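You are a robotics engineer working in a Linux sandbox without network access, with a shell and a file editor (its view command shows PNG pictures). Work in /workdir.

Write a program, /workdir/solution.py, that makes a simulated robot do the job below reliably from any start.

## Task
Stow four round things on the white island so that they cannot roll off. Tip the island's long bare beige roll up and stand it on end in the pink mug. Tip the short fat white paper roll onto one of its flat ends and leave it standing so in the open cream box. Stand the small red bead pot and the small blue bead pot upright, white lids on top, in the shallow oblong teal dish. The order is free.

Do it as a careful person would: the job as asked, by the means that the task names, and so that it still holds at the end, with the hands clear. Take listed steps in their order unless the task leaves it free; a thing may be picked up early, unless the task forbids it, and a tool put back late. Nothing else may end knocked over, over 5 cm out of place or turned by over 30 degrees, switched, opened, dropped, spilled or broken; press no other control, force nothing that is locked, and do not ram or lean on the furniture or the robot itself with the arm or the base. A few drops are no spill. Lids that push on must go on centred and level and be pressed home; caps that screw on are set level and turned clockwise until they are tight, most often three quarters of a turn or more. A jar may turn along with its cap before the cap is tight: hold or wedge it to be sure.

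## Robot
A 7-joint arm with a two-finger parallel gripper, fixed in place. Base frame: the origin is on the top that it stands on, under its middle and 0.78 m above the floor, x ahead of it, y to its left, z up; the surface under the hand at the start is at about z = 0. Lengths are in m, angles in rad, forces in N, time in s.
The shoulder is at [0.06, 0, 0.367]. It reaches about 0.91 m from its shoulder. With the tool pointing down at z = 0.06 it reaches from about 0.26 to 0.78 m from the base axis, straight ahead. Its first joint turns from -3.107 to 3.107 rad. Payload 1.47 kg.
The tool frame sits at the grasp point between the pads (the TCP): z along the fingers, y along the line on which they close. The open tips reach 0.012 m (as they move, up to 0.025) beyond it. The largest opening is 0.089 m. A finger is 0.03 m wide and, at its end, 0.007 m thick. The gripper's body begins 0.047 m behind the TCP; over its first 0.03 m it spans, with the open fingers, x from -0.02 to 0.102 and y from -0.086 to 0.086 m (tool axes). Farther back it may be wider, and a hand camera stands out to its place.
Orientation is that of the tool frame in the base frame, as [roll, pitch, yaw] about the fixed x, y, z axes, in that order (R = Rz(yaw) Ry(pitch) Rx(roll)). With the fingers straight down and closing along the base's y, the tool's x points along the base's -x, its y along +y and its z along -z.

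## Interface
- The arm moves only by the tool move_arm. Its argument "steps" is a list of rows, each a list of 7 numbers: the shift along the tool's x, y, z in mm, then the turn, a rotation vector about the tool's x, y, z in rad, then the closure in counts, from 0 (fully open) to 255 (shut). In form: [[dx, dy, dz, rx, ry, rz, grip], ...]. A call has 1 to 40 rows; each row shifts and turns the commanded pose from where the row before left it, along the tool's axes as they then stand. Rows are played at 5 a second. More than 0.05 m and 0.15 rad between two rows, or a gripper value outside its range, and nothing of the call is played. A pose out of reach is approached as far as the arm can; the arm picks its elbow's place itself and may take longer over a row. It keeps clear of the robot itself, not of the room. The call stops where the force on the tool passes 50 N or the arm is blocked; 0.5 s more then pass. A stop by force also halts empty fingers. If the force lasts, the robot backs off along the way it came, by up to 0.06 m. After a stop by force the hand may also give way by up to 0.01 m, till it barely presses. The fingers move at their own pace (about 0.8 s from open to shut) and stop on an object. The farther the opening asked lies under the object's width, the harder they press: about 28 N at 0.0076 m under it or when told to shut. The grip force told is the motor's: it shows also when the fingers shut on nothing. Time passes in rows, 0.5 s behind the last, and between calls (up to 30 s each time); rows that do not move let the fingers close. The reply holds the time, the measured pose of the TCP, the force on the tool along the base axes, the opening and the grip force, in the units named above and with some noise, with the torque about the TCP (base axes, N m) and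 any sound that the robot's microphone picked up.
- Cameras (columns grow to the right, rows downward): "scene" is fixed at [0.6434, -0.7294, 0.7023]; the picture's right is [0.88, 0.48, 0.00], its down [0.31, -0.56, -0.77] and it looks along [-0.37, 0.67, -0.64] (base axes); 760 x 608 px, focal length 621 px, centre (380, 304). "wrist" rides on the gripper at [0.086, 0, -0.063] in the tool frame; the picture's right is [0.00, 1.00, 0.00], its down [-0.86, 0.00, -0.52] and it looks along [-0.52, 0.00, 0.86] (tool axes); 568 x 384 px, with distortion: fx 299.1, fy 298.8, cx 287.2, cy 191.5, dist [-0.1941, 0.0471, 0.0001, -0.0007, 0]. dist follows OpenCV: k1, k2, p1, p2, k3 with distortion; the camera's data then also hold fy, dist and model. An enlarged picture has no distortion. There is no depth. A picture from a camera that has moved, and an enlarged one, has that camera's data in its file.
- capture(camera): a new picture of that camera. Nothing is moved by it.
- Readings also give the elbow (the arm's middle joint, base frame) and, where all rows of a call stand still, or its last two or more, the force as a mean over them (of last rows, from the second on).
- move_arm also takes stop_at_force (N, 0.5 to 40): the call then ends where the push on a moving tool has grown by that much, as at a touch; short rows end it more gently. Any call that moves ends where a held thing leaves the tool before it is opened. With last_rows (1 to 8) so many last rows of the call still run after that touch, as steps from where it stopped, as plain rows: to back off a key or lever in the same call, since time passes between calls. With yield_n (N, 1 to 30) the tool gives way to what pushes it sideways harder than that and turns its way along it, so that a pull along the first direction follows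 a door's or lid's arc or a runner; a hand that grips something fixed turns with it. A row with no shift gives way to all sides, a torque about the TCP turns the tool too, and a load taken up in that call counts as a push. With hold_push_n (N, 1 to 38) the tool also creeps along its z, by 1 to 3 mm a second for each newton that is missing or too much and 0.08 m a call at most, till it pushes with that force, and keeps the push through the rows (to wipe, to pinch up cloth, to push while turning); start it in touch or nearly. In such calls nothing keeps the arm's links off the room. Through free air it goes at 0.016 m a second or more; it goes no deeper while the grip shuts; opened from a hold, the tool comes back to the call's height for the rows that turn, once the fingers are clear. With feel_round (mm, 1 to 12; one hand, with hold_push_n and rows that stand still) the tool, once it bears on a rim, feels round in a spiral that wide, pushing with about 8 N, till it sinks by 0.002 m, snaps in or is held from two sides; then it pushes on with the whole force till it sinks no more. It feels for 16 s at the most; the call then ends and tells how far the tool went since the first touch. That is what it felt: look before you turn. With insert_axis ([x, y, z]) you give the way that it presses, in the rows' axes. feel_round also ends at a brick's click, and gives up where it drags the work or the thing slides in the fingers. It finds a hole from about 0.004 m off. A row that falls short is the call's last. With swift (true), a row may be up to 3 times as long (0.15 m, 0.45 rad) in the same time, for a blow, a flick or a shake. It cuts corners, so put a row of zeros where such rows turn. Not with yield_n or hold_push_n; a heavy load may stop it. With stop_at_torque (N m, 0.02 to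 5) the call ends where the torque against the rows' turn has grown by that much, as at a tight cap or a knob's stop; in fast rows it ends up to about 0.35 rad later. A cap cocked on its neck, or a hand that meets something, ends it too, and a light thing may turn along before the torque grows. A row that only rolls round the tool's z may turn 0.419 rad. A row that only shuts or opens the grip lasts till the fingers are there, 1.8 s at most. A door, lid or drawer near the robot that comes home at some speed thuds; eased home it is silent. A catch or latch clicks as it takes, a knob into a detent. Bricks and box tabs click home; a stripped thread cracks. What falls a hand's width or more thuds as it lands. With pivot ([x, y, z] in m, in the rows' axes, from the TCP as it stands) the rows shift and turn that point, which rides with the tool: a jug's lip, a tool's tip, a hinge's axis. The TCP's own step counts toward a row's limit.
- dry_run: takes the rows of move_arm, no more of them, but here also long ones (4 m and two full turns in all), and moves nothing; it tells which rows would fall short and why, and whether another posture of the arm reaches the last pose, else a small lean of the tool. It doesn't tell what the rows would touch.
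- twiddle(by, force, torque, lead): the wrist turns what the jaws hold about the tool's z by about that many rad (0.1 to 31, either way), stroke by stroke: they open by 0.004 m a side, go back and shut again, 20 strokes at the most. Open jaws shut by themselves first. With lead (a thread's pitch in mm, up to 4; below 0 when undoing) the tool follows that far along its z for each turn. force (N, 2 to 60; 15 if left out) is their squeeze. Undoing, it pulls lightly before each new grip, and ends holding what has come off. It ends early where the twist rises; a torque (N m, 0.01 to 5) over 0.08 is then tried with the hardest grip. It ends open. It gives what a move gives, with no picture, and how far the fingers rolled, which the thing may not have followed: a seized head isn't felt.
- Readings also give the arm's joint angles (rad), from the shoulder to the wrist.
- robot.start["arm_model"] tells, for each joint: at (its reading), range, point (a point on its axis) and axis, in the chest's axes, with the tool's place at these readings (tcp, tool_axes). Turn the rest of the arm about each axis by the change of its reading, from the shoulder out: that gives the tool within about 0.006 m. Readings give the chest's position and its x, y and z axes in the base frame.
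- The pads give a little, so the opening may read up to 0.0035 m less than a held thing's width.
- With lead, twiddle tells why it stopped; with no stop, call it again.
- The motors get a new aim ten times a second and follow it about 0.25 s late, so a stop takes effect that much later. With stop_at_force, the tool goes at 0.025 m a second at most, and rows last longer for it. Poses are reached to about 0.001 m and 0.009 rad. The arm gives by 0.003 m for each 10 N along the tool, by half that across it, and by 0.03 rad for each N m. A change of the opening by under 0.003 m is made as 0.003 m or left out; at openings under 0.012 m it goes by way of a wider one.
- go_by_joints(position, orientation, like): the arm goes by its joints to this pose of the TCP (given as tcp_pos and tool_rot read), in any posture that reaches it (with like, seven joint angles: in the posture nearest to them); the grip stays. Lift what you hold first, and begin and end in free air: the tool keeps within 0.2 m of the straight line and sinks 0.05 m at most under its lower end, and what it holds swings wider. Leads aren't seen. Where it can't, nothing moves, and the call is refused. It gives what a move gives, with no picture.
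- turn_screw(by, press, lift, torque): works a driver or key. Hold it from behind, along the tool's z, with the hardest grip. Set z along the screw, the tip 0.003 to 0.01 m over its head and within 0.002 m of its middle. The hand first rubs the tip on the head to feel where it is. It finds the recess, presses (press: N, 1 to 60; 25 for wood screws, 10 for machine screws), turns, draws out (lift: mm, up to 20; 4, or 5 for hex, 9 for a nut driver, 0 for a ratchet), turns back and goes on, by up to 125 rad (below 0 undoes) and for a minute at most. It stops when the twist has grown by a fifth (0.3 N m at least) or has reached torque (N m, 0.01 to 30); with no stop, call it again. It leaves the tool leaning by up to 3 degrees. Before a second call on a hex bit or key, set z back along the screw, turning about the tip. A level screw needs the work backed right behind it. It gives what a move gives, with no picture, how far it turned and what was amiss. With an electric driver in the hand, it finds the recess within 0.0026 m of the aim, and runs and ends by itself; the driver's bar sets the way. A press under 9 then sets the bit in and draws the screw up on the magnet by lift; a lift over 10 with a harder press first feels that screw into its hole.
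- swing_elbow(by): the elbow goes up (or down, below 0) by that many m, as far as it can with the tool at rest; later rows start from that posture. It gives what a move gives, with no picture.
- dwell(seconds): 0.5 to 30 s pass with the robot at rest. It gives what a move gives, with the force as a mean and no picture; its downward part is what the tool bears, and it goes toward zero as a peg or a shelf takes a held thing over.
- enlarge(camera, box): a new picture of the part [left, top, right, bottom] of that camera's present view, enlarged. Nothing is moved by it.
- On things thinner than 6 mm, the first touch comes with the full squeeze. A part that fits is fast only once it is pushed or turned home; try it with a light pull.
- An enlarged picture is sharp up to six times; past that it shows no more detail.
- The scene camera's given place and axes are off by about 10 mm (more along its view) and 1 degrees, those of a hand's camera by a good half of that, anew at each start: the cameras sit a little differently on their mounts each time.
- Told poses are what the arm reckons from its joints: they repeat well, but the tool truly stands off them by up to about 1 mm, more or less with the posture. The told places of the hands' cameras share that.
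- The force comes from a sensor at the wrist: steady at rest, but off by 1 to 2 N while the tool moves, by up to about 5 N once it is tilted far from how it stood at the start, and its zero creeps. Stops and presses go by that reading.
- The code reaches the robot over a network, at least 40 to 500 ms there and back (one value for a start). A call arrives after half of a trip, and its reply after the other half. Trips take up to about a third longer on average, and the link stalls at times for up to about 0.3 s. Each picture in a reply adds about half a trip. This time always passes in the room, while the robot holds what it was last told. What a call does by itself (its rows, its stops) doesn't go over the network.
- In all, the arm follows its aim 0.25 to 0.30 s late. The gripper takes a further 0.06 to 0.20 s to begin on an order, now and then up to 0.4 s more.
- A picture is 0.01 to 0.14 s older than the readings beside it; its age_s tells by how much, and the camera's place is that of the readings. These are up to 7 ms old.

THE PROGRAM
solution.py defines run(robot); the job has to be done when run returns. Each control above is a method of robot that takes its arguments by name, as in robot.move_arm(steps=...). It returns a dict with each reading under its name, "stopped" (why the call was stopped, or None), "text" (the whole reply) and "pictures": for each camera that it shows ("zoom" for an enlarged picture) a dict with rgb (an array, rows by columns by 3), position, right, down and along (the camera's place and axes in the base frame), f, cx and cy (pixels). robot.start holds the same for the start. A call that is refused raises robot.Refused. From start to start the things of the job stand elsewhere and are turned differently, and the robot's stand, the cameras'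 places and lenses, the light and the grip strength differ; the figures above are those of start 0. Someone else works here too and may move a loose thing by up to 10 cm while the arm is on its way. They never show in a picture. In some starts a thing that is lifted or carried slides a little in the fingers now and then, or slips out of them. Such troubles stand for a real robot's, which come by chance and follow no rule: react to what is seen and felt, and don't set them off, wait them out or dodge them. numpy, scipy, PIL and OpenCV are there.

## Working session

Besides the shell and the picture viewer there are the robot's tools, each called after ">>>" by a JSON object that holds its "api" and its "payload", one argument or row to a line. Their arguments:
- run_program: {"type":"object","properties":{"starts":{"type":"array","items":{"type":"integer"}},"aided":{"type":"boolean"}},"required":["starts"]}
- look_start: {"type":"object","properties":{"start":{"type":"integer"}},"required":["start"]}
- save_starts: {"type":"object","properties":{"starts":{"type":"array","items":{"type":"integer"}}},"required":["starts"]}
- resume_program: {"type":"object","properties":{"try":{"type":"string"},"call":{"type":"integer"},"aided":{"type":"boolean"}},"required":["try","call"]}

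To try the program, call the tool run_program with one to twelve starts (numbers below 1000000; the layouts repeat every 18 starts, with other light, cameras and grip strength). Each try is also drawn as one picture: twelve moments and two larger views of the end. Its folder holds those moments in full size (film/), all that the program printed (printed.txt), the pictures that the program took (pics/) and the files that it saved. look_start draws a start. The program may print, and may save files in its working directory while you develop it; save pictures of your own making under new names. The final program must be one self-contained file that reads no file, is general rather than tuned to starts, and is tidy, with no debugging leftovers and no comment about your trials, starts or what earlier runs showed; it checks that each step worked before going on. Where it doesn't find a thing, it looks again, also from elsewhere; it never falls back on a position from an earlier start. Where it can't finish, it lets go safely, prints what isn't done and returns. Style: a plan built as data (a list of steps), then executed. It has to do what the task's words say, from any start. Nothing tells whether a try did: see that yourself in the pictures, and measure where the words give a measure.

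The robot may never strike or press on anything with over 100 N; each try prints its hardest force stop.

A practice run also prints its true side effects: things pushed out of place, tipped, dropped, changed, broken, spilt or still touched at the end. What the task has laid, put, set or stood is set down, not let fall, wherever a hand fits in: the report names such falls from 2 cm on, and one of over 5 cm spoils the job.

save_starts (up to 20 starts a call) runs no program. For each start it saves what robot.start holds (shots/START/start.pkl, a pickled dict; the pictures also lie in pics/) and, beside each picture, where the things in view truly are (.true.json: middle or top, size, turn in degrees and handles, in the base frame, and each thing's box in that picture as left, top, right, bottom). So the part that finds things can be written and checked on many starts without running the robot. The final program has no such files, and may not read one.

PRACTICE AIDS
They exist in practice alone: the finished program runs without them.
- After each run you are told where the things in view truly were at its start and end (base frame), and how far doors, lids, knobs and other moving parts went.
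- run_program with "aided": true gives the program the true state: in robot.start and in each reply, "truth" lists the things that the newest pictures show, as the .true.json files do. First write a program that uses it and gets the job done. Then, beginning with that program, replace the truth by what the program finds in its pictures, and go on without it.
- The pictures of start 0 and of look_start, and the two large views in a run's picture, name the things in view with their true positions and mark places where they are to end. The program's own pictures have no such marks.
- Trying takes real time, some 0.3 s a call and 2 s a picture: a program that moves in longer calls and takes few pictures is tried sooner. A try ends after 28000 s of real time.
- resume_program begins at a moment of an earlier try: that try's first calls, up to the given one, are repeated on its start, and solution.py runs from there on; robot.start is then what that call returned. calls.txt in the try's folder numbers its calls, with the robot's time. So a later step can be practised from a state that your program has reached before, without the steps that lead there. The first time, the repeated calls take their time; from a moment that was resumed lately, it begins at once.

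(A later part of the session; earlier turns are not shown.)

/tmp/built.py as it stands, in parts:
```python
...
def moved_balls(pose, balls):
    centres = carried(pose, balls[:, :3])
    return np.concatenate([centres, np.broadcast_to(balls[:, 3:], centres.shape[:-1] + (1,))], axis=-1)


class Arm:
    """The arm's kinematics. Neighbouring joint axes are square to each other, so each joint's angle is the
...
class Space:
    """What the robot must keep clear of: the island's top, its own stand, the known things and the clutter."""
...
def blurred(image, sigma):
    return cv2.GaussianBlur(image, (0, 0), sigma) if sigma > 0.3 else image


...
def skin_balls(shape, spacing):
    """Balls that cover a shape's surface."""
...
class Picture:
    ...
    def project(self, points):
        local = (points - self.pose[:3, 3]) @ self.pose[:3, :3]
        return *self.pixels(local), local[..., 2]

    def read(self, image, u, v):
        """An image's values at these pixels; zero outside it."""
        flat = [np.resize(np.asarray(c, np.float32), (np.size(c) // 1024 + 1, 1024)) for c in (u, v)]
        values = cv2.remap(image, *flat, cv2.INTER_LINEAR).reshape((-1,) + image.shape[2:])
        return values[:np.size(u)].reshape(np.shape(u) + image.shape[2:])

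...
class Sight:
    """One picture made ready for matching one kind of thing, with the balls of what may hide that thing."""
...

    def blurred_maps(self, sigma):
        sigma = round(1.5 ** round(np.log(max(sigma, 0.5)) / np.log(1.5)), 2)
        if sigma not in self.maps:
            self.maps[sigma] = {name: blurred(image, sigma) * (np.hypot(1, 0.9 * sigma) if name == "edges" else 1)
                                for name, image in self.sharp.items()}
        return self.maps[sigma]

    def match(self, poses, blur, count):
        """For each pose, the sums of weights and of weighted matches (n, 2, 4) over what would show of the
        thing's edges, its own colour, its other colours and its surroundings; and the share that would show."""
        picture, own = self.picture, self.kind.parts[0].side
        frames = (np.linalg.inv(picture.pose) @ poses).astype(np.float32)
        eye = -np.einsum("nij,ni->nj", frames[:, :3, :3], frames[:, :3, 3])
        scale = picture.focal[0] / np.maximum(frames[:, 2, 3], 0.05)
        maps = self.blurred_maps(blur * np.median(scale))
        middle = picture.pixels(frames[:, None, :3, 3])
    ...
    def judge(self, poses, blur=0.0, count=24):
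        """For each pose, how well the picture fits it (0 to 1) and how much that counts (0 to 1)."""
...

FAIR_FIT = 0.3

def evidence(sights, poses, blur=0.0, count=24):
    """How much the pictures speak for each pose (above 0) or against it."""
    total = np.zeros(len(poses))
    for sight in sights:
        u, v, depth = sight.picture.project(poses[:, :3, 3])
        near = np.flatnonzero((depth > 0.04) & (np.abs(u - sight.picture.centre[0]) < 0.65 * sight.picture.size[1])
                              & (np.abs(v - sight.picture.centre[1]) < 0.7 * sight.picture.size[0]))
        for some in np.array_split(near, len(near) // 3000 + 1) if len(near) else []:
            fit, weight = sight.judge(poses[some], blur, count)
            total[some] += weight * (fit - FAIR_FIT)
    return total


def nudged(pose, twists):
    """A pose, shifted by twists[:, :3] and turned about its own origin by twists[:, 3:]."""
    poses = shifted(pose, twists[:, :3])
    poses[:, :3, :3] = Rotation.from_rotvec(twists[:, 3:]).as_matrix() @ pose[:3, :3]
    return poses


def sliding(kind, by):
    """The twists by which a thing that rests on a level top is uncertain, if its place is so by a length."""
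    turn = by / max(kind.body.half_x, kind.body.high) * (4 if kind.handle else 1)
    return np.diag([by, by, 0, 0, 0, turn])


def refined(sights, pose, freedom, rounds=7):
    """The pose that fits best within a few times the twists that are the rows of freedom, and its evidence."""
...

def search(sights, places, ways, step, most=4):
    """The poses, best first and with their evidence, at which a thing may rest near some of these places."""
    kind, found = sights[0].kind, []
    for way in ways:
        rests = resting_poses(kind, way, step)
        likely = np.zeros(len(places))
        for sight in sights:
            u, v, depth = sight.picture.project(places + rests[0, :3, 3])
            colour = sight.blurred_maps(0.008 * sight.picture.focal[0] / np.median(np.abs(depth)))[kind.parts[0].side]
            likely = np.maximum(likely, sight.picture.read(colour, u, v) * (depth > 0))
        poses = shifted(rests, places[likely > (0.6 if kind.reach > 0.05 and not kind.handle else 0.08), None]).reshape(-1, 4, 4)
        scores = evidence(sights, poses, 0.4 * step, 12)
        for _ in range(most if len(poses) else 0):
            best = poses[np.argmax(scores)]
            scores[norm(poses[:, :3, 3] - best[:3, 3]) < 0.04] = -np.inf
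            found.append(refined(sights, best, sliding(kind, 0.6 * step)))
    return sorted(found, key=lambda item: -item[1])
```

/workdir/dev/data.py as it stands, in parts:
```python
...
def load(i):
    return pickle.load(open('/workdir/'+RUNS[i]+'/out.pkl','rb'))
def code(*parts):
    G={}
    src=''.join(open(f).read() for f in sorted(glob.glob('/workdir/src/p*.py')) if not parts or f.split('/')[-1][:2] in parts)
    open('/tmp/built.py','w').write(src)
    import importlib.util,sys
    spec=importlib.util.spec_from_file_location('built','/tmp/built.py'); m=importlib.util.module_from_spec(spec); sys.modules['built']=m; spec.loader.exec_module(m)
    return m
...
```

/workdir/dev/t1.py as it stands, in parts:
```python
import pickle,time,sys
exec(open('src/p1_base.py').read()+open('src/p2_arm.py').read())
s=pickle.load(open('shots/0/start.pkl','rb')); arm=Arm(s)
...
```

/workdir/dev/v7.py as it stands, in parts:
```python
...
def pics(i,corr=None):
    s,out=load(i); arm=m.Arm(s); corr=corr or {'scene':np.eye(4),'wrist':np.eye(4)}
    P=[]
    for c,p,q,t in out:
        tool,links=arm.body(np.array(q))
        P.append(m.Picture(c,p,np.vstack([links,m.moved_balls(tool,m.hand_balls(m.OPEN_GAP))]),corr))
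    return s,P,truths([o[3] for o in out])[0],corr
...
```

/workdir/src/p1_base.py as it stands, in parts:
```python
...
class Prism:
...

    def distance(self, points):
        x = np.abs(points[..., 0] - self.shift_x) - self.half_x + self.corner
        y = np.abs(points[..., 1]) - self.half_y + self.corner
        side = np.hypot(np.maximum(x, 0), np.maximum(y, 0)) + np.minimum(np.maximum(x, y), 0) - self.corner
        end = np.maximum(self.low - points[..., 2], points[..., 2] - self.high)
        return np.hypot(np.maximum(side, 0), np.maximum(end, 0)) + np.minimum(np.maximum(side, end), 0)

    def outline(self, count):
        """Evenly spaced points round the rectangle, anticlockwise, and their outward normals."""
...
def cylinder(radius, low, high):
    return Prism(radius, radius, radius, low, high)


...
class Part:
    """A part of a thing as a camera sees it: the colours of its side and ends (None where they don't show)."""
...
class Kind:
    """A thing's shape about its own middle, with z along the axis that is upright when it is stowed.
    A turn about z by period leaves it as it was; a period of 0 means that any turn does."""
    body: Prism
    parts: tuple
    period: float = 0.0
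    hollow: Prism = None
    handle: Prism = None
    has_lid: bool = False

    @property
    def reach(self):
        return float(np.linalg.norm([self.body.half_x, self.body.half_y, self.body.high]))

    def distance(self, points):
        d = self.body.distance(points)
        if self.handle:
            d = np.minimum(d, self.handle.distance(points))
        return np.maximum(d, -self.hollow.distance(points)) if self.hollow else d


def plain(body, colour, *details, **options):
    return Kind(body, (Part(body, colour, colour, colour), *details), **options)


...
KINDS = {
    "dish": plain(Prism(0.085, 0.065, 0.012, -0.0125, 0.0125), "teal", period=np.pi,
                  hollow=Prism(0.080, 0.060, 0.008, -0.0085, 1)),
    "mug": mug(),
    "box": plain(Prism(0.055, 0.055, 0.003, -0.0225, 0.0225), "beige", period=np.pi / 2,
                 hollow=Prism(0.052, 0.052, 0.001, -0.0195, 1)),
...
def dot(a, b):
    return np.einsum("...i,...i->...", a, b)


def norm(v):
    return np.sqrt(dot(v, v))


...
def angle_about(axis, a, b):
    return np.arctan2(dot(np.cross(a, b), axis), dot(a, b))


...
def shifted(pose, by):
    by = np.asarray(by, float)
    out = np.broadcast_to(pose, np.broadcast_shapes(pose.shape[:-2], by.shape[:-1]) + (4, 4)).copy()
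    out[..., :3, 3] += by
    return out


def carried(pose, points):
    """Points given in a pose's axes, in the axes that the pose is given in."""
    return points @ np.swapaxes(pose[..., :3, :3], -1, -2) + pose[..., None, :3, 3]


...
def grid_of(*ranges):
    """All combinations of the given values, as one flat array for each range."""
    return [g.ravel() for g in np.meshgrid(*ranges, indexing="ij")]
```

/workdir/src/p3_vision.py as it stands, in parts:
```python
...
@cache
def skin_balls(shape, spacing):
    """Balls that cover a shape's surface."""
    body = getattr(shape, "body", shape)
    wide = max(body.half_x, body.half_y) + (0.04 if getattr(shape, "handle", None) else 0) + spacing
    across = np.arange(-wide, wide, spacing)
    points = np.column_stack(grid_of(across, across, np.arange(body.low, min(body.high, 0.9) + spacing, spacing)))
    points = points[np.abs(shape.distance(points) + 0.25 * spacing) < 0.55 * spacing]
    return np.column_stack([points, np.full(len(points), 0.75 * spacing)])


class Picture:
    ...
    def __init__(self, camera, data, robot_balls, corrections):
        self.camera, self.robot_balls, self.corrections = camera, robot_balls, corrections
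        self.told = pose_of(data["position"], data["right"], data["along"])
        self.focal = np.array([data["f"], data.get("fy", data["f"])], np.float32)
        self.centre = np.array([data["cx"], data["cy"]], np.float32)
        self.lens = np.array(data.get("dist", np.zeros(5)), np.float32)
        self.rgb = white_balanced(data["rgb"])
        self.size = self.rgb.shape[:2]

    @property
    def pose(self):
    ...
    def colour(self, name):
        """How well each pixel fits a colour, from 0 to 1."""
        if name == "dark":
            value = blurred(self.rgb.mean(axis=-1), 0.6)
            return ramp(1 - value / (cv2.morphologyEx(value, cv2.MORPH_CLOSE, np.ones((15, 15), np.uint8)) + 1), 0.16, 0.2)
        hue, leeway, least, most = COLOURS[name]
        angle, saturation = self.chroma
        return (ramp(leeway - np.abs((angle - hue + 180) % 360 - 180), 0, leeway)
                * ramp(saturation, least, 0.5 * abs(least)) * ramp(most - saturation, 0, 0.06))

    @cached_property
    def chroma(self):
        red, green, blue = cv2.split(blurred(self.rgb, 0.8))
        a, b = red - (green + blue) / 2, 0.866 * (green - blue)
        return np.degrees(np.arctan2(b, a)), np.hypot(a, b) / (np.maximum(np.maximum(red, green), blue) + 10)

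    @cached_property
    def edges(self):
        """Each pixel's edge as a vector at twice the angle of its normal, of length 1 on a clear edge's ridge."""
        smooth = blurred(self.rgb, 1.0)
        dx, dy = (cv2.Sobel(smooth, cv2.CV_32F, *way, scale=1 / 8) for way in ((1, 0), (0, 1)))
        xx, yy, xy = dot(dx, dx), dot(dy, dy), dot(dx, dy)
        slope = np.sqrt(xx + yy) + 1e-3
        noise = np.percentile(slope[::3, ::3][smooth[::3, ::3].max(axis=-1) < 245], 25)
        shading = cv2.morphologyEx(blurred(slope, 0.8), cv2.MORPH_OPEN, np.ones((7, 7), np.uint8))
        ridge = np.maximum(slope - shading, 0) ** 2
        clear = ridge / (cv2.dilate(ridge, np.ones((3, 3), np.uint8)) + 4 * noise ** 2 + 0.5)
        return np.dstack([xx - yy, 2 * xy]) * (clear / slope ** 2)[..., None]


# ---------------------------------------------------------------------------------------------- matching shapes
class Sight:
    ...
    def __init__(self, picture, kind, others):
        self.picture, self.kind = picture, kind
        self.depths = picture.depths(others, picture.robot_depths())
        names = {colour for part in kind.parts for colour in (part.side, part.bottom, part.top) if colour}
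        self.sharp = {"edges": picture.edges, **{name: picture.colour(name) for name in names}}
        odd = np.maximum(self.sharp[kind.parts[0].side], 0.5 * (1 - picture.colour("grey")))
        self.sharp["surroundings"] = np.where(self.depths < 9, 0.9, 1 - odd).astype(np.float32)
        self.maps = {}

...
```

```bash
cd /workdir; python3 - <<'E'
s=open('src/p3_vision.py').read()
a=s.index('    def blurred_maps'); b=s.index('    def match')
s=s[:a]+'''    def blurred_maps(self, sigma):
        sigma = round(1.5 ** round(np.log(max(sigma, 0.5)) / np.log(1.5)), 2)
        if sigma not in self.maps:
            maps = {name: blurred(image, sigma) for name, image in self.sharp.items()}
            maps["edges"] *= np.hypot(1, 0.9 * sigma)
            if "dark" in maps:
                maps["dark"] = blurred(cv2.dilate(self.sharp["dark"], np.ones((2 * int(sigma) + 1,) * 2, np.uint8)), sigma / 2)
            self.maps[sigma] = maps
        return self.maps[sigma]

'''+s[b:]
s=s.replace("total[some] += weight * (fit - FAIR_FIT)","total[some] += weight * (fit - (POOR_FIT if blur else FAIR_FIT))")
s=s.replace("FAIR_FIT = 0.3","POOR_FIT, FAIR_FIT = 0.1, 0.25")
s=s.replace("def search(sights, places, ways, step, most=4):","def search(sights, places, ways, most=6):")
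s=s.replace("    kind, found = sights[0].kind, []\n","    kind, found = sights[0].kind, []\n    step = kind.search_step\n")
open('src/p3_vision.py','w').write(s)
s=open('src/p1_base.py').read()
s=s.replace('''    def distance(self, points):
        d = self.body''','''    @property
    def search_step(self):
        return float(np.clip(0.15 * self.reach, 0.008, 0.014))

    def distance(self, points):
        d = self.body''')
open('src/p1_base.py','w').write(s)
E
cat > src/p4_world.py <<'E'
# ---------------------------------------------------------------------------------------------- the model of the island

WORK_RADIUS = 1.05
CAMERA_DOUBT = {"scene": [0.012, 0.012, 0.02, 0.02, 0.02, 0.02], "wrist": [0.006, 0.006, 0.01, 0.012, 0.012, 0.012]}


def places_near(middle, radius, step):
    x, y = grid_of(*[np.arange(-radius, radius, step)] * 2)
    places = np.column_stack([x + middle[0], y + middle[1], 0 * x])
    return places[(np.hypot(x, y) < radius) & (norm(places) < WORK_RADIUS) & (norm(places) > 0.13)]


def usual_way(name):
    return "lying" if "roll" in name else "standing"


class World:
    """Where the things are, as the pictures show it."""

    def __init__(self, space):
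        self.space, self.things = space, space.things
        self.corrections = {camera: np.eye(4) for camera in CAMERA_DOUBT}

    def balls(self, but=None):
        skins = [moved_balls(pose, skin_balls(KINDS[name], 0.006)) for name, pose in self.things.items() if name != but]
        return np.vstack([np.zeros((0, 4))] + skins)

    def sights(self, name, pictures):
        others = self.balls(but=name)
        return [Sight(picture, KINDS[name], others) for picture in pictures]

    def find(self, name, pictures, ways, middle=(0, 0), radius=WORK_RADIUS):
        """The best pose of a thing on the island in these pictures, and the evidence for it."""
        places = places_near(middle, radius, KINDS[name].search_step)
        found = search(self.sights(name, pictures), places, ways, 6 if radius > 0.2 else 3)
        return found[0] if found else (None, 0)

    def calibrate(self, pictures):
        """Corrects the cameras' mounts and the things' places so that all pictures agree."""
        names, sightings = list(self.things), []
        for index, name in enumerate(names):
            kind, pose = KINDS[name], self.things[name]
            for sight in self.sights(name, pictures):
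                if sight.picture.camera == "scene" and np.allclose(self.corrections["scene"], np.eye(4)):
                    seen, _ = self.find(name, [sight.picture], [usual_way(name)], pose[:2, 3], 0.13)
                else:
                    seen = refined([sight], pose, sliding(kind, 0.008))[0] if sight.judge(pose[None])[1] > 0.2 else None
                if seen is not None:
                    fit, weight = sight.judge(seen[None])
                    if fit > 0.4 and weight > 0.3:
                        sightings.append((index, sight.picture, np.ravel(sight.picture.project(seen[:3, 3])[:2])))
        places = np.array([self.things[name][:3, 3] for name in names])
        doubts = np.array(list(CAMERA_DOUBT.values()))

        def misses(x):
            for camera, twist in zip(CAMERA_DOUBT, x[:12].reshape(2, 6) * doubts):
                self.corrections[camera] = nudged(np.eye(4), twist[None])[0]
            moved = places + np.pad(0.02 * x[12:].reshape(-1, 2), ((0, 0), (0, 1)))
            off = np.array([picture.project(moved[index])[:2] - seen for index, picture, seen in sightings]).reshape(-1, 2)
            return np.concatenate([(off / (1 + dot(off, off)[:, None] / softness ** 2) ** 0.35).ravel(), 0.5 * x])

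        x = np.zeros(12 + 2 * len(names))
        for softness in (30, 6, 1.5):
            x = least_squares(misses, x).x
        misses(x)
        for name, shift in zip(names, 0.02 * x[12:].reshape(-1, 2)):
            pose = shifted(self.things[name], [*shift, 0])
            self.things[name] = refined(self.sights(name, pictures), pose, sliding(KINDS[name], 0.004))[0]
E
cat > dev/v9.py <<'E'
from v7 import *
import v7
m=v7.m=code('p1','p2','p3','p4')
def build(i,verbose=True):
    s,P,T,corr=pics(i); w=m.World(m.Space(m.Arm(s))); 
    for p in P: p.corrections=w.corrections
    W=[p for p in P if p.camera=='wrist']
    t=time.time(); line=f'{i:2d} '
    for n,kind in m.KINDS.items():
        f=m.search(w.sights(n,W[:5]),m.places_near((0,0),1.05,kind.search_step),[m.usual_way(n)])
        d=[np.linalg.norm(p[:2,3]-T[n][:2,3]) for p,e in f]
        good=[e for (p,e),dd in zip(f,d) if dd<0.04]; bad=[e for (p,e),dd in zip(f,d) if dd>=0.04]
        line+=f'|{n[:4]} {max(good,default=-1):5.2f} {max(bad,default=-1):5.2f}'
        if f[0][1]>0.05: w.things[n]=f[0][0]
    if verbose: print(line,round(time.time()-t,1))
    for r in range(2):
        t=time.time(); w.calibrate(P); line='   '
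        for n,p in w.things.items():
            ax=2 if 'roll' in n else 0; per=m.KINDS[n].period or np.pi
            a=(m.angle_about(m.UP,p[:3,ax],T[n][:3,ax])+per/2)%per-per/2
            line+=f'|{n[:4]} {1000*np.linalg.norm(p[:2,3]-T[n][:2,3]):4.1f} {0 if "pot" in n else np.degrees(a):6.1f}'
        if verbose and r==1: print(line,round(time.time()-t,1),flush=True)
    return s,P,T,w
if __name__=='__main__':
  for i in map(int,sys.argv[1:]):
    s,P,T,w=build(i)
    pickle.dump((w.things,w.corrections),open(f'/tmp/cal{i}.pkl','wb'))
E
cat > dev/par.sh <<'E'
export OMP_NUM_THREADS=1 OPENBLAS_NUM_THREADS=1
python3 $1 0 1 2 3 4 5 6 7 8 > /tmp/a.txt 2>&1 &
sleep 1; python3 $1 9 10 11 12 13 14 15 16 17 > /tmp/b.txt 2>&1; wait; cat /tmp/a.txt /tmp/b.txt
E
sed -i "s#open('/tmp/built.py','w')#import os; fn=f'/tmp/built{os.getpid()}.py'; open(fn,'w')#; s#'built','/tmp/built.py'#'built',fn#" dev/data.py
bash dev/par.sh dev/v9.py
```

```text
 0 |dish  1.40 -1.00|mug  0.78 -0.00|box  1.90  0.06|red   0.07  0.10|blue  0.50 -0.03|long  0.63  0.04|pape  0.27  0.44 15.3
   |dish  5.7   -1.5|mug  3.1   -4.0|box  5.8   -0.1|red  747.5    0.0|blue  4.5    0.0|long  2.4    0.8|pape 439.0  -87.0 11.1
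 1 |dish  1.24 -1.00|mug -0.02 -0.01|box  1.13  0.05|red  -0.05  0.10|blue -0.39 -0.05|long  0.79 -0.23|pape  0.12  0.27 12.1
   |dish  1.6   -0.2|box  3.5    0.1|red  995.8    0.0|long  2.2   -0.1|pape 401.8  -84.5 6.5
 2 |dish  2.12 -1.00|mug  1.06 -0.01|box  1.18  0.04|red   0.10  0.02|blue  0.20 -0.00|long  0.59 -0.00|pape  0.43  0.16 13.0
   |dish  2.4   -0.1|mug  3.3    4.6|box  2.6    0.3|red   1.1    0.0|blue  0.8    0.0|long  1.4    0.4|pape  0.9   -0.2 12.5
 3 |dish  1.36 -1.00|mug  1.36 -0.03|box  2.26 -0.19|red   0.47 -0.15|blue  0.59 -1.03|long  1.16 -0.18|pape  0.91  0.16 11.9
   |dish  1.5   -0.1|mug  2.4  119.5|box  3.1    1.0|red   1.5    0.0|blue  1.6    0.0|long  1.6   -0.6|pape  0.9   -0.4 11.5
 4 |dish  2.39 -1.00|mug  0.99  0.00|box  2.17 -0.04|red   0.73  0.11|blue  0.70 -0.01|long  0.95 -0.08|pape  2.25 -0.07 14.0
   |dish  3.9   -0.3|mug  3.0   -3.1|box  4.1   -1.1|red   2.4    0.0|blue  3.3    0.0|long  2.5   -0.4|pape  3.3    0.3 11.8
 5 |dish  2.08 -1.00|mug  0.64 -0.00|box  1.83  0.02|red   0.08  0.01|blue  0.42 -0.34|long  0.98 -0.16|pape  0.95 -0.18 12.3
   |dish  2.0   -0.2|mug  5.8  171.1|box  4.1   -0.7|red   1.7    0.0|blue  1.6    0.0|long  2.7    0.5|pape  1.7   -0.0 11.9
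 6 |dish  2.23 -1.00|mug  1.17 -0.00|box  2.27 -0.38|red   0.79 -0.04|blue  0.89 -0.14|long  1.67 -0.08|pape  1.47  0.06 11.7
   |dish  1.7   -0.1|mug  3.6   -4.7|box  4.1   -0.7|red   0.6    0.0|blue  0.6    0.0|long  1.7    0.7|pape  0.5    0.4 11.2
 7 |dish  1.57 -1.00|mug  1.21 -0.04|box  1.63 -0.04|red   0.31  0.15|blue -0.35  0.00|long  1.05 -0.09|pape  0.83  0.00 14.6
   |dish  1.6   -0.3|mug  4.8  124.2|box  3.9   -0.5|red   1.2    0.0|long  0.4    0.2|pape  1.1    0.8 10.0
 8 |dish  1.45 -1.00|mug  0.33 -0.02|box  1.24  0.08|red   0.03  0.04|blue  0.08 -0.01|long  0.30 -0.10|pape  0.64  0.65 14.9
   |dish  7.4   -0.3|mug  4.0   -4.0|box  3.0   -2.0|blue  3.0    0.0|long  2.6    1.0|pape 917.9   73.1 9.3
 9 |dish  1.91 -1.00|mug  0.80 -0.00|box  1.50 -0.05|red  -0.18  0.00|blue  0.21 -0.23|long  0.38 -0.35|pape  0.78  0.34 12.4
   |dish  2.7   -0.9|mug  3.9 -170.6|box  2.4    0.0|blue  0.3    0.0|long  2.0    0.1|pape  0.3   -0.4 9.7
10 |dish  2.39  0.14|mug  0.91  0.00|box  1.98  0.09|red   0.40  0.02|blue  0.59  0.03|long  0.61 -0.30|pape  1.63 -0.20 15.2
   |dish  7.0   -0.1|mug  4.2   -1.4|box  2.4    3.1|red   3.0    0.0|blue  3.4    0.0|long  0.9   -0.1|pape  1.2    0.0 11.5
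11 |dish  1.95 -1.00|mug  0.71 -0.00|box  1.62 -1.00|red   0.08  0.04|blue  0.30 -0.57|long  0.60 -0.25|pape  0.37  0.18 12.2
   |dish  1.8   -0.7|mug  3.6   93.1|box  1.3   -1.8|red   0.5    0.0|blue  1.4    0.0|long  0.9   -0.1|pape  0.7   -0.1 12.2
12 |dish  2.03 -1.00|mug  1.02 -0.00|box  1.59  0.05|red   0.08  0.03|blue -0.04 -0.61|long  0.80 -0.13|pape  0.45 -0.01 12.0
   |dish  0.6   -0.1|mug  2.6   51.7|box  3.8   -0.2|red   0.8    0.0|long  2.1   -0.5|pape  0.8    0.4 9.5
13 |dish  1.90 -1.00|mug  1.08 -0.01|box  2.03 -1.00|red   0.34  0.06|blue  0.47  0.00|long  0.74 -0.20|pape  0.48  0.18 13.4
   |dish  0.7    0.1|mug  2.5  159.4|box  1.2   -2.6|red   0.5    0.0|blue  1.3    0.0|long  1.4    0.1|pape  0.5   -0.2 11.4
14 |dish  1.83 -1.00|mug  0.29 -0.00|box  1.17 -0.03|red  -0.24 -0.01|blue -0.16 -0.30|long  0.15 -0.07|pape  0.19  0.28 11.9
   |dish  1.6   -0.4|mug  2.9    0.8|box  1.4   -0.0|long  0.9   -0.5|pape 589.5  -54.5 7.0
15 |dish  1.44 -1.00|mug  0.45 -0.19|box  1.07 -1.00|red   0.05  0.03|blue  0.21 -0.00|long  0.27 -0.14|pape  0.00  0.23 12.4
   |dish  2.4   -0.6|mug  3.1    5.0|box  1.6   -0.8|blue  3.1    0.0|long  1.3   -0.0|pape 875.4    2.3 8.8
16 |dish  1.92  0.01|mug  0.90 -0.00|box  1.70 -0.12|red   0.22  0.00|blue  0.62 -0.08|long  0.87 -0.03|pape  0.88  0.11 12.6
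   |dish  1.7   -2.2|mug  3.9 -172.1|box  3.3   -0.8|red   1.1    0.0|blue  0.6    0.0|long  1.3    0.0|pape  0.7    1.2 11.2
17 |dish  2.01 -1.00|mug  0.59 -0.01|box  1.85  0.06|red   0.16  0.07|blue  0.07 -0.21|long  0.70  0.01|pape  0.84  0.10 11.3
   |dish  2.3   -0.4|mug  3.6 -177.1|box  3.4    0.3|red   1.7    0.0|blue  1.1    0.0|long  0.5    0.2|pape  2.1    1.0 12.0
```

```bash
cd /workdir; cat > dev/v10.py <<'E'
from v9 import *
def overlay(p,things,z=3,half=45):
    tiles=[]
    for n,T in things.items():
        u,v,d=p.project(T[:3,3]); h=int(m.KINDS[n].reach*p.focal[0]/d*1.3)+4
        im=np.clip(p.rgb,0,255).astype(np.uint8); k=120/h
        M=np.array([[k,0,120-k*u],[0,k,120-k*v]]); t=cv2.warpAffine(im,M,(240,240),flags=cv2.INTER_CUBIC)
        for part in m.KINDS[n].parts:
            r=part.shape.outline(40)[0]
            for zz in(part.shape.low,part.shape.high):
                a,b,_=p.project(m.carried(T,np.column_stack([r,np.full(len(r),zz)])))
                for x,y in zip(a,b): cv2.circle(t,(int(round(120+k*(x-u))),int(round(120+k*(y-v)))),1,(0,255,0),-1)
        tiles.append(t)
    return np.hstack(tiles)
if __name__=='__main__':
  for i in (6,3,5):
    s,P,T,corr=pics(i); things,c=pickle.load(open(f'/tmp/cal{i}.pkl','rb')); corr.update(c)
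    w=m.World(m.Space(m.Arm(s))); w.things.update(things)
    for n in things:
        S=w.sights(n,P); 
        r=m.refined(S,things[n],m.sliding(m.KINDS[n],0.004),12)
        print(i,n,np.round(1000*(things[n][:3,3]-T[n][:3,3])@T[n][:3,:3],1),np.round(m.evidence(S,np.stack([things[n],T[n],r[0]])),2),np.round(1000*(r[0][:3,3]-T[n][:3,3])@T[n][:3,:3],1))
    if i==6: cv2.imwrite('pics/w.png',np.vstack([overlay(p,T) for p in P[:6]])[...,::-1])
E
python3 dev/v10.py
```

```text
6 dish [-1.2  1.1  0. ] [5.23 5.04 5.23] [-1.3  1.1  0. ]
6 mug [ 1.5 -3.2  0. ] [3.66 2.62 3.66] [ 1.3 -3.3  0. ]
6 box [-1.7  3.7  0. ] [5.69 4.83 5.71] [-1.7  3.7  0. ]
6 red pot [0.3 0.6 0. ] [2.54 2.39 2.54] [0.5 0.5 0. ]
6 blue pot [-0.5  0.4  0. ] [1.49 1.43 1.49] [-0.5  0.3  0. ]
6 long roll [0.  0.5 1.6] [4.28 3.92 4.27] [0.  0.5 1.6]
6 paper roll [ 0.   0.5 -0.2] [5.29 5.13 5.29] [ 0.   0.5 -0.2]
3 dish [-1.5  0.1  0. ] [5.47 5.21 5.47] [-1.3  0.   0. ]
3 mug [-0.3  2.4  0. ] [3.28 3.23 3.34] [-0.1  2.4  0. ]
3 box [1.4 2.8 0. ] [5.56 4.85 5.56] [1.2 2.8 0. ]
3 red pot [ 1.1 -0.9  0. ] [1.86 1.7  1.87] [ 1.3 -0.9  0. ]
3 blue pot [ 1.6 -0.3  0. ] [1.83 1.57 1.83] [ 1.6 -0.3  0. ]
3 long roll [ 0.  -0.1 -1.6] [3.58 3.05 3.59] [ 0.  -0.1 -1.7]
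3 paper roll [ 0.  -0.4  0.8] [4.75 4.33 4.75] [ 0.  -0.4  0.8]
5 dish [1.9 0.8 0. ] [5.6  5.01 5.6 ] [1.9 0.8 0. ]
5 mug [4.7 3.4 0. ] [3.47 2.11 3.47] [4.6 3.4 0. ]
5 box [2.4 3.4 0. ] [5.82 5.26 5.83] [2.2 3.3 0. ]
5 red pot [-0.9 -1.5  0. ] [1.87 1.49 1.87] [-0.9 -1.4  0. ]
5 blue pot [-0.4 -1.5  0. ] [2.47 2.13 2.47] [-0.5 -1.6  0. ]
5 long roll [ 0.  -0.1  2.7] [4.39 3.23 4.38] [ 0.  -0.1  2.7]
5 paper roll [ 0.   0.9 -1.4] [5.18 3.96 5.18] [ 0.   0.9 -1.4]
```

View /workdir/pics/w.png

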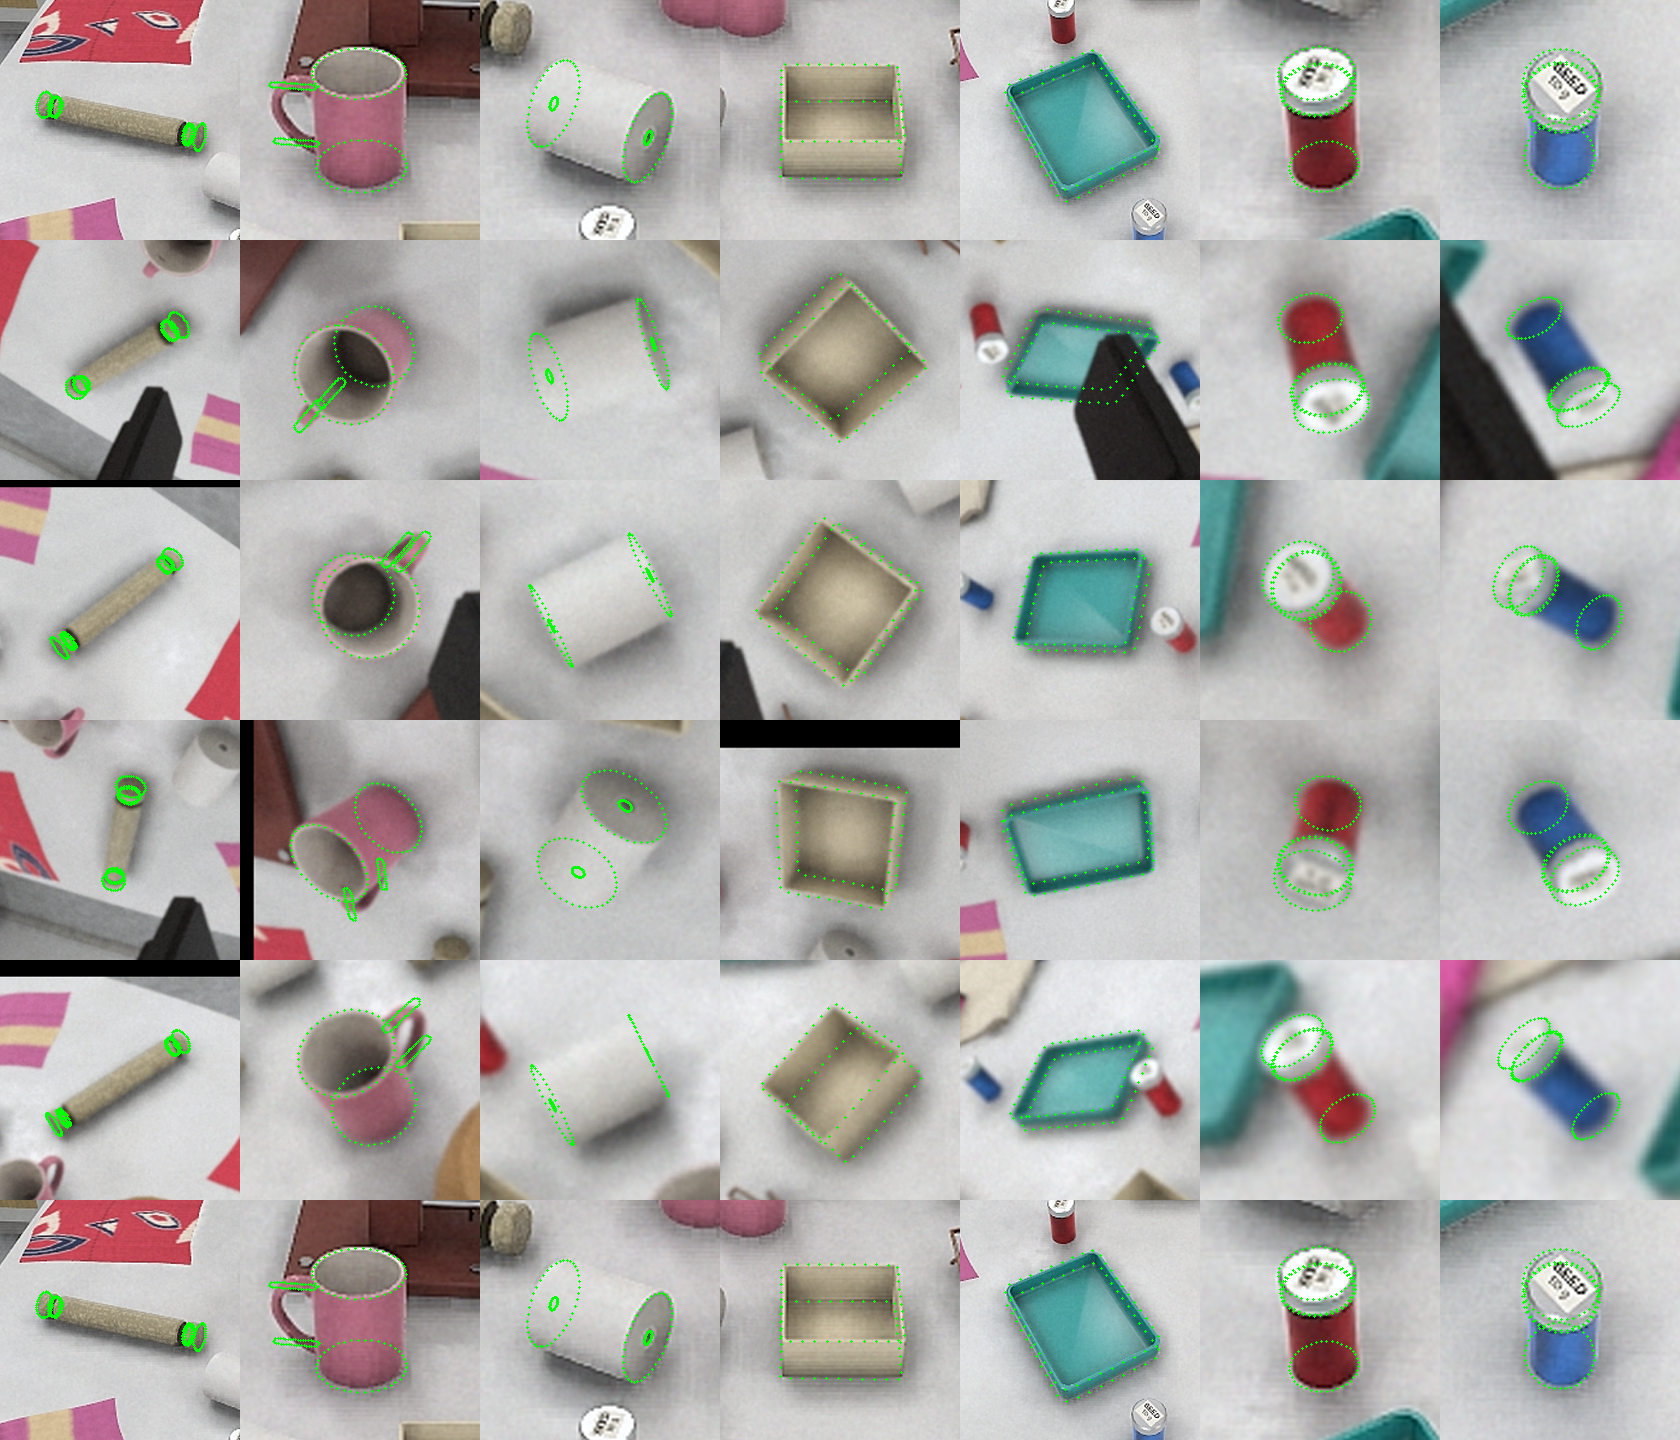

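```bash
cd /workdir; python3 - <<'E'
s=open('src/p3_vision.py').read()
a=s.index('    @cached_property\n    def chroma'); b=s.index('# ----',a)
s=s[:a]+'''    @cached_property
    def tints(self):
        red, green, blue = cv2.split(self.rgb)
        return np.dstack([red - (green + blue) / 2, 0.866 * (green - blue)])

    @cached_property
    def chroma(self):
        a, b = cv2.split(blurred(self.tints, 0.8))
        return np.degrees(np.arctan2(b, a)), np.hypot(a, b) / (blurred(self.rgb, 0.8).max(axis=-1) + 10)

    @cached_property
    def edges(self):
        return edge_field(self.rgb, 0.5)

    @cached_property
    def tint_edges(self):
        return edge_field(self.tints, 2.0)


'''+s[b:]
s=s.replace('''@cache
def skin_balls''','''def edge_field(image, floor):
    """Each pixel's edge as a vector at twice the angle of its normal, of length 1 on a clear edge's ridge."""
    smooth = blurred(image, 1.0)
    dx, dy = (cv2.Sobel(smooth, cv2.CV_32F, *way, scale=1 / 8) for way in ((1, 0), (0, 1)))
    xx, yy, xy = dot(dx, dx), dot(dy, dy), dot(dx, dy)
    slope = np.sqrt(xx + yy) + 1e-3
    noise = np.percentile(slope[::3, ::3][smooth[::3, ::3].max(axis=-1) < 245], 25)
    shading = cv2.morphologyEx(blurred(slope, 0.8), cv2.MORPH_OPEN, np.ones((7, 7), np.uint8))
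    ridge = np.maximum(slope - shading, 0) ** 2
    clear = ridge / (cv2.dilate(ridge, np.ones((3, 3), np.uint8)) + 4 * noise ** 2 + floor)
    return np.dstack([xx - yy, 2 * xy]) * (clear / slope ** 2)[..., None]


@cache
def skin_balls''')
s=s.replace('''        self.sharp = {"edges": picture.edges, **{name: picture.colour(name) for name in names}}
''','''        self.sharp = {name: picture.colour(name) for name in names}
        self.sharp["edges"] = picture.edges + kind.tinted * (picture.tint_edges - picture.edges)
''')
s=s.replace('''        self.size = self.rgb.shape[:2]
''','''        self.size = self.rgb.shape[:2]
        self.colour = cache(self.colour)
''')
s=s.replace("max(sigma, 0.5)","max(sigma, 0.7)")
open('src/p3_vision.py','w').write(s)
s=open('src/p1_base.py').read()
s=s.replace("    has_lid: bool = False\n","    has_lid: bool = False\n    tinted: float = 0.0\n")
open('src/p1_base.py','w').write(s)
E
cat > dev/v11.py <<'E'
from v9 import *
from dataclasses import replace
D=[]
for i in (2,3,5,6,11,12,13,16,17):
    s,P,T,corr=pics(i); things,c=pickle.load(open(f'/tmp/cal{i}.pkl','rb')); corr.update(c)
    w=m.World(m.Space(m.Arm(s))); w.things.update(T); D.append((w,P,T))
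def test(n,kind,label):
    E=[];single=[];ev=[]
    for w,P,T in D:
        S=[m.Sight(p,kind,w.balls(n)) for p in P[:10]]
        p,e=m.refined(S,m.shifted(T[n],[.002,-.002,0]),m.sliding(kind,.004)); E.append(np.linalg.norm(p[:2,3]-T[n][:2,3])); ev.append(e)
        for sg in S[:5]:
            if sg.judge(T[n][None])[1]>0.4:
                p,e=m.refined([sg],m.shifted(T[n],[.002,-.002,0]),m.sliding(kind,.006)); single.append(np.linalg.norm(p[:2,3]-T[n][:2,3]))
    print(n,label,'multi',np.round(1000*np.mean(E),1),np.round(1000*np.max(E),1),'single',np.round(1000*np.percentile(single,[50,90]),1),'ev',np.round(np.mean(ev),2),flush=True)
K=m.KINDS
if sys.argv[1]=='a':
  for t in (0,0.5,1):
    for n in('box','dish','mug'): test(n,replace(K[n],tinted=t),t)
  for r in(0.035,0.0365):
    test('mug',replace(K['mug'],tinted=0.5,parts=(m.Part(m.cylinder(r,-.0475,.0475),'pink',top='grey'),)),r)
else:
  for t in (0,0.5,1):
    for n in('red pot','blue pot','long roll'): test(n,replace(K[n],tinted=t),t)
  for z in(.110,.112,.114,.116):
    k=m.plain(m.cylinder(0.021, -0.135, 0.135), "beige",*(m.Part(m.cylinder(0.018, q - 0.002, q + 0.002), "dark", edged=False) for q in (-z,z)),tinted=.5)
    test('long roll',k,z)
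E
export OMP_NUM_THREADS=1 OPENBLAS_NUM_THREADS=1; python3 dev/v11.py a > /tmp/a.txt 2>&1 & python3 dev/v11.py b > /tmp/b.txt 2>&1; wait; cat /tmp/a.txt /tmp/b.txt
```

```text
box 0 multi 3.1 4.5 single [3.5 5.1] ev 4.52
dish 0 multi 1.7 2.7 single [2.6 5.6] ev 4.6
red pot 0 multi 1.0 1.9 single [1.5 3.3] ev 1.4
blue pot 0 multi 1.1 1.6 single [1.5 3.8] ev 1.48
long roll 0 multi 1.5 2.8 single [1.7 3.2] ev 3.3
red pot 0.5 multi 1.0 1.9 single [1.4 3.1] ev 1.21
blue pot 0.5 multi 1.1 1.7 single [1.5 3.6] ev 1.25
long roll 0.5 multi 1.7 3.0 single [1.8 3.6] ev 4.1
red pot 1 multi 1.0 1.9 single [1.6 3.5] ev 1.0
blue pot 1 multi 1.1 1.9 single [2.  3.8] ev 1.03
long roll 1 multi 1.7 3.1 single [2.1 4.2] ev 4.92
long roll 0.11 multi 1.3 2.2 single [1.6 2.4] ev 4.39
long roll 0.112 multi 1.3 2.1 single [1.5 2.8] ev 4.39
long roll 0.114 multi 1.4 2.2 single [1.7 2.8] ev 4.37
long roll 0.116 multi 1.3 2.3 single [1.6 2.7] ev 4.22
```

```bash
cd /workdir; free -m; sleep 5; cat /tmp/a.txt; export OMP_NUM_THREADS=1 OPENBLAS_NUM_THREADS=1; time python3 dev/v11.py a
```

```text
               total        used        free      shared  buff/cache   available
Mem:            3984         371        3631          13         199        3613
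Swap:              0           0           0
box 0 multi 3.1 4.5 single [3.5 5.1] ev 4.52
dish 0 multi 1.7 2.7 single [2.6 5.6] ev 4.6
box 0 multi 3.1 4.5 single [3.5 5.1] ev 4.52
dish 0 multi 1.7 2.7 single [2.6 5.6] ev 4.6
mug 0 multi 3.2 5.5 single [3.  4.9] ev 2.92
box 0.5 multi 1.6 3.2 single [1.8 2.8] ev 5.34
dish 0.5 multi 1.3 2.1 single [2.5 4.9] ev 4.95
mug 0.5 multi 2.5 5.1 single [2.6 4.7] ev 3.29
box 1 multi 1.2 2.7 single [1.2 2.4] ev 6.41
dish 1 multi 1.2 2.1 single [3.3 5.3] ev 5.34
mug 1 multi 2.0 4.7 single [2.5 4.3] ev 3.74
mug 0.035 multi 1.5 3.3 single [2.  3.8] ev 3.79
mug 0.0365 multi 1.5 3.5 single [1.9 3.5] ev 3.78
real	1m5.762s
user	1m3.895s
sys	0m1.677s
```

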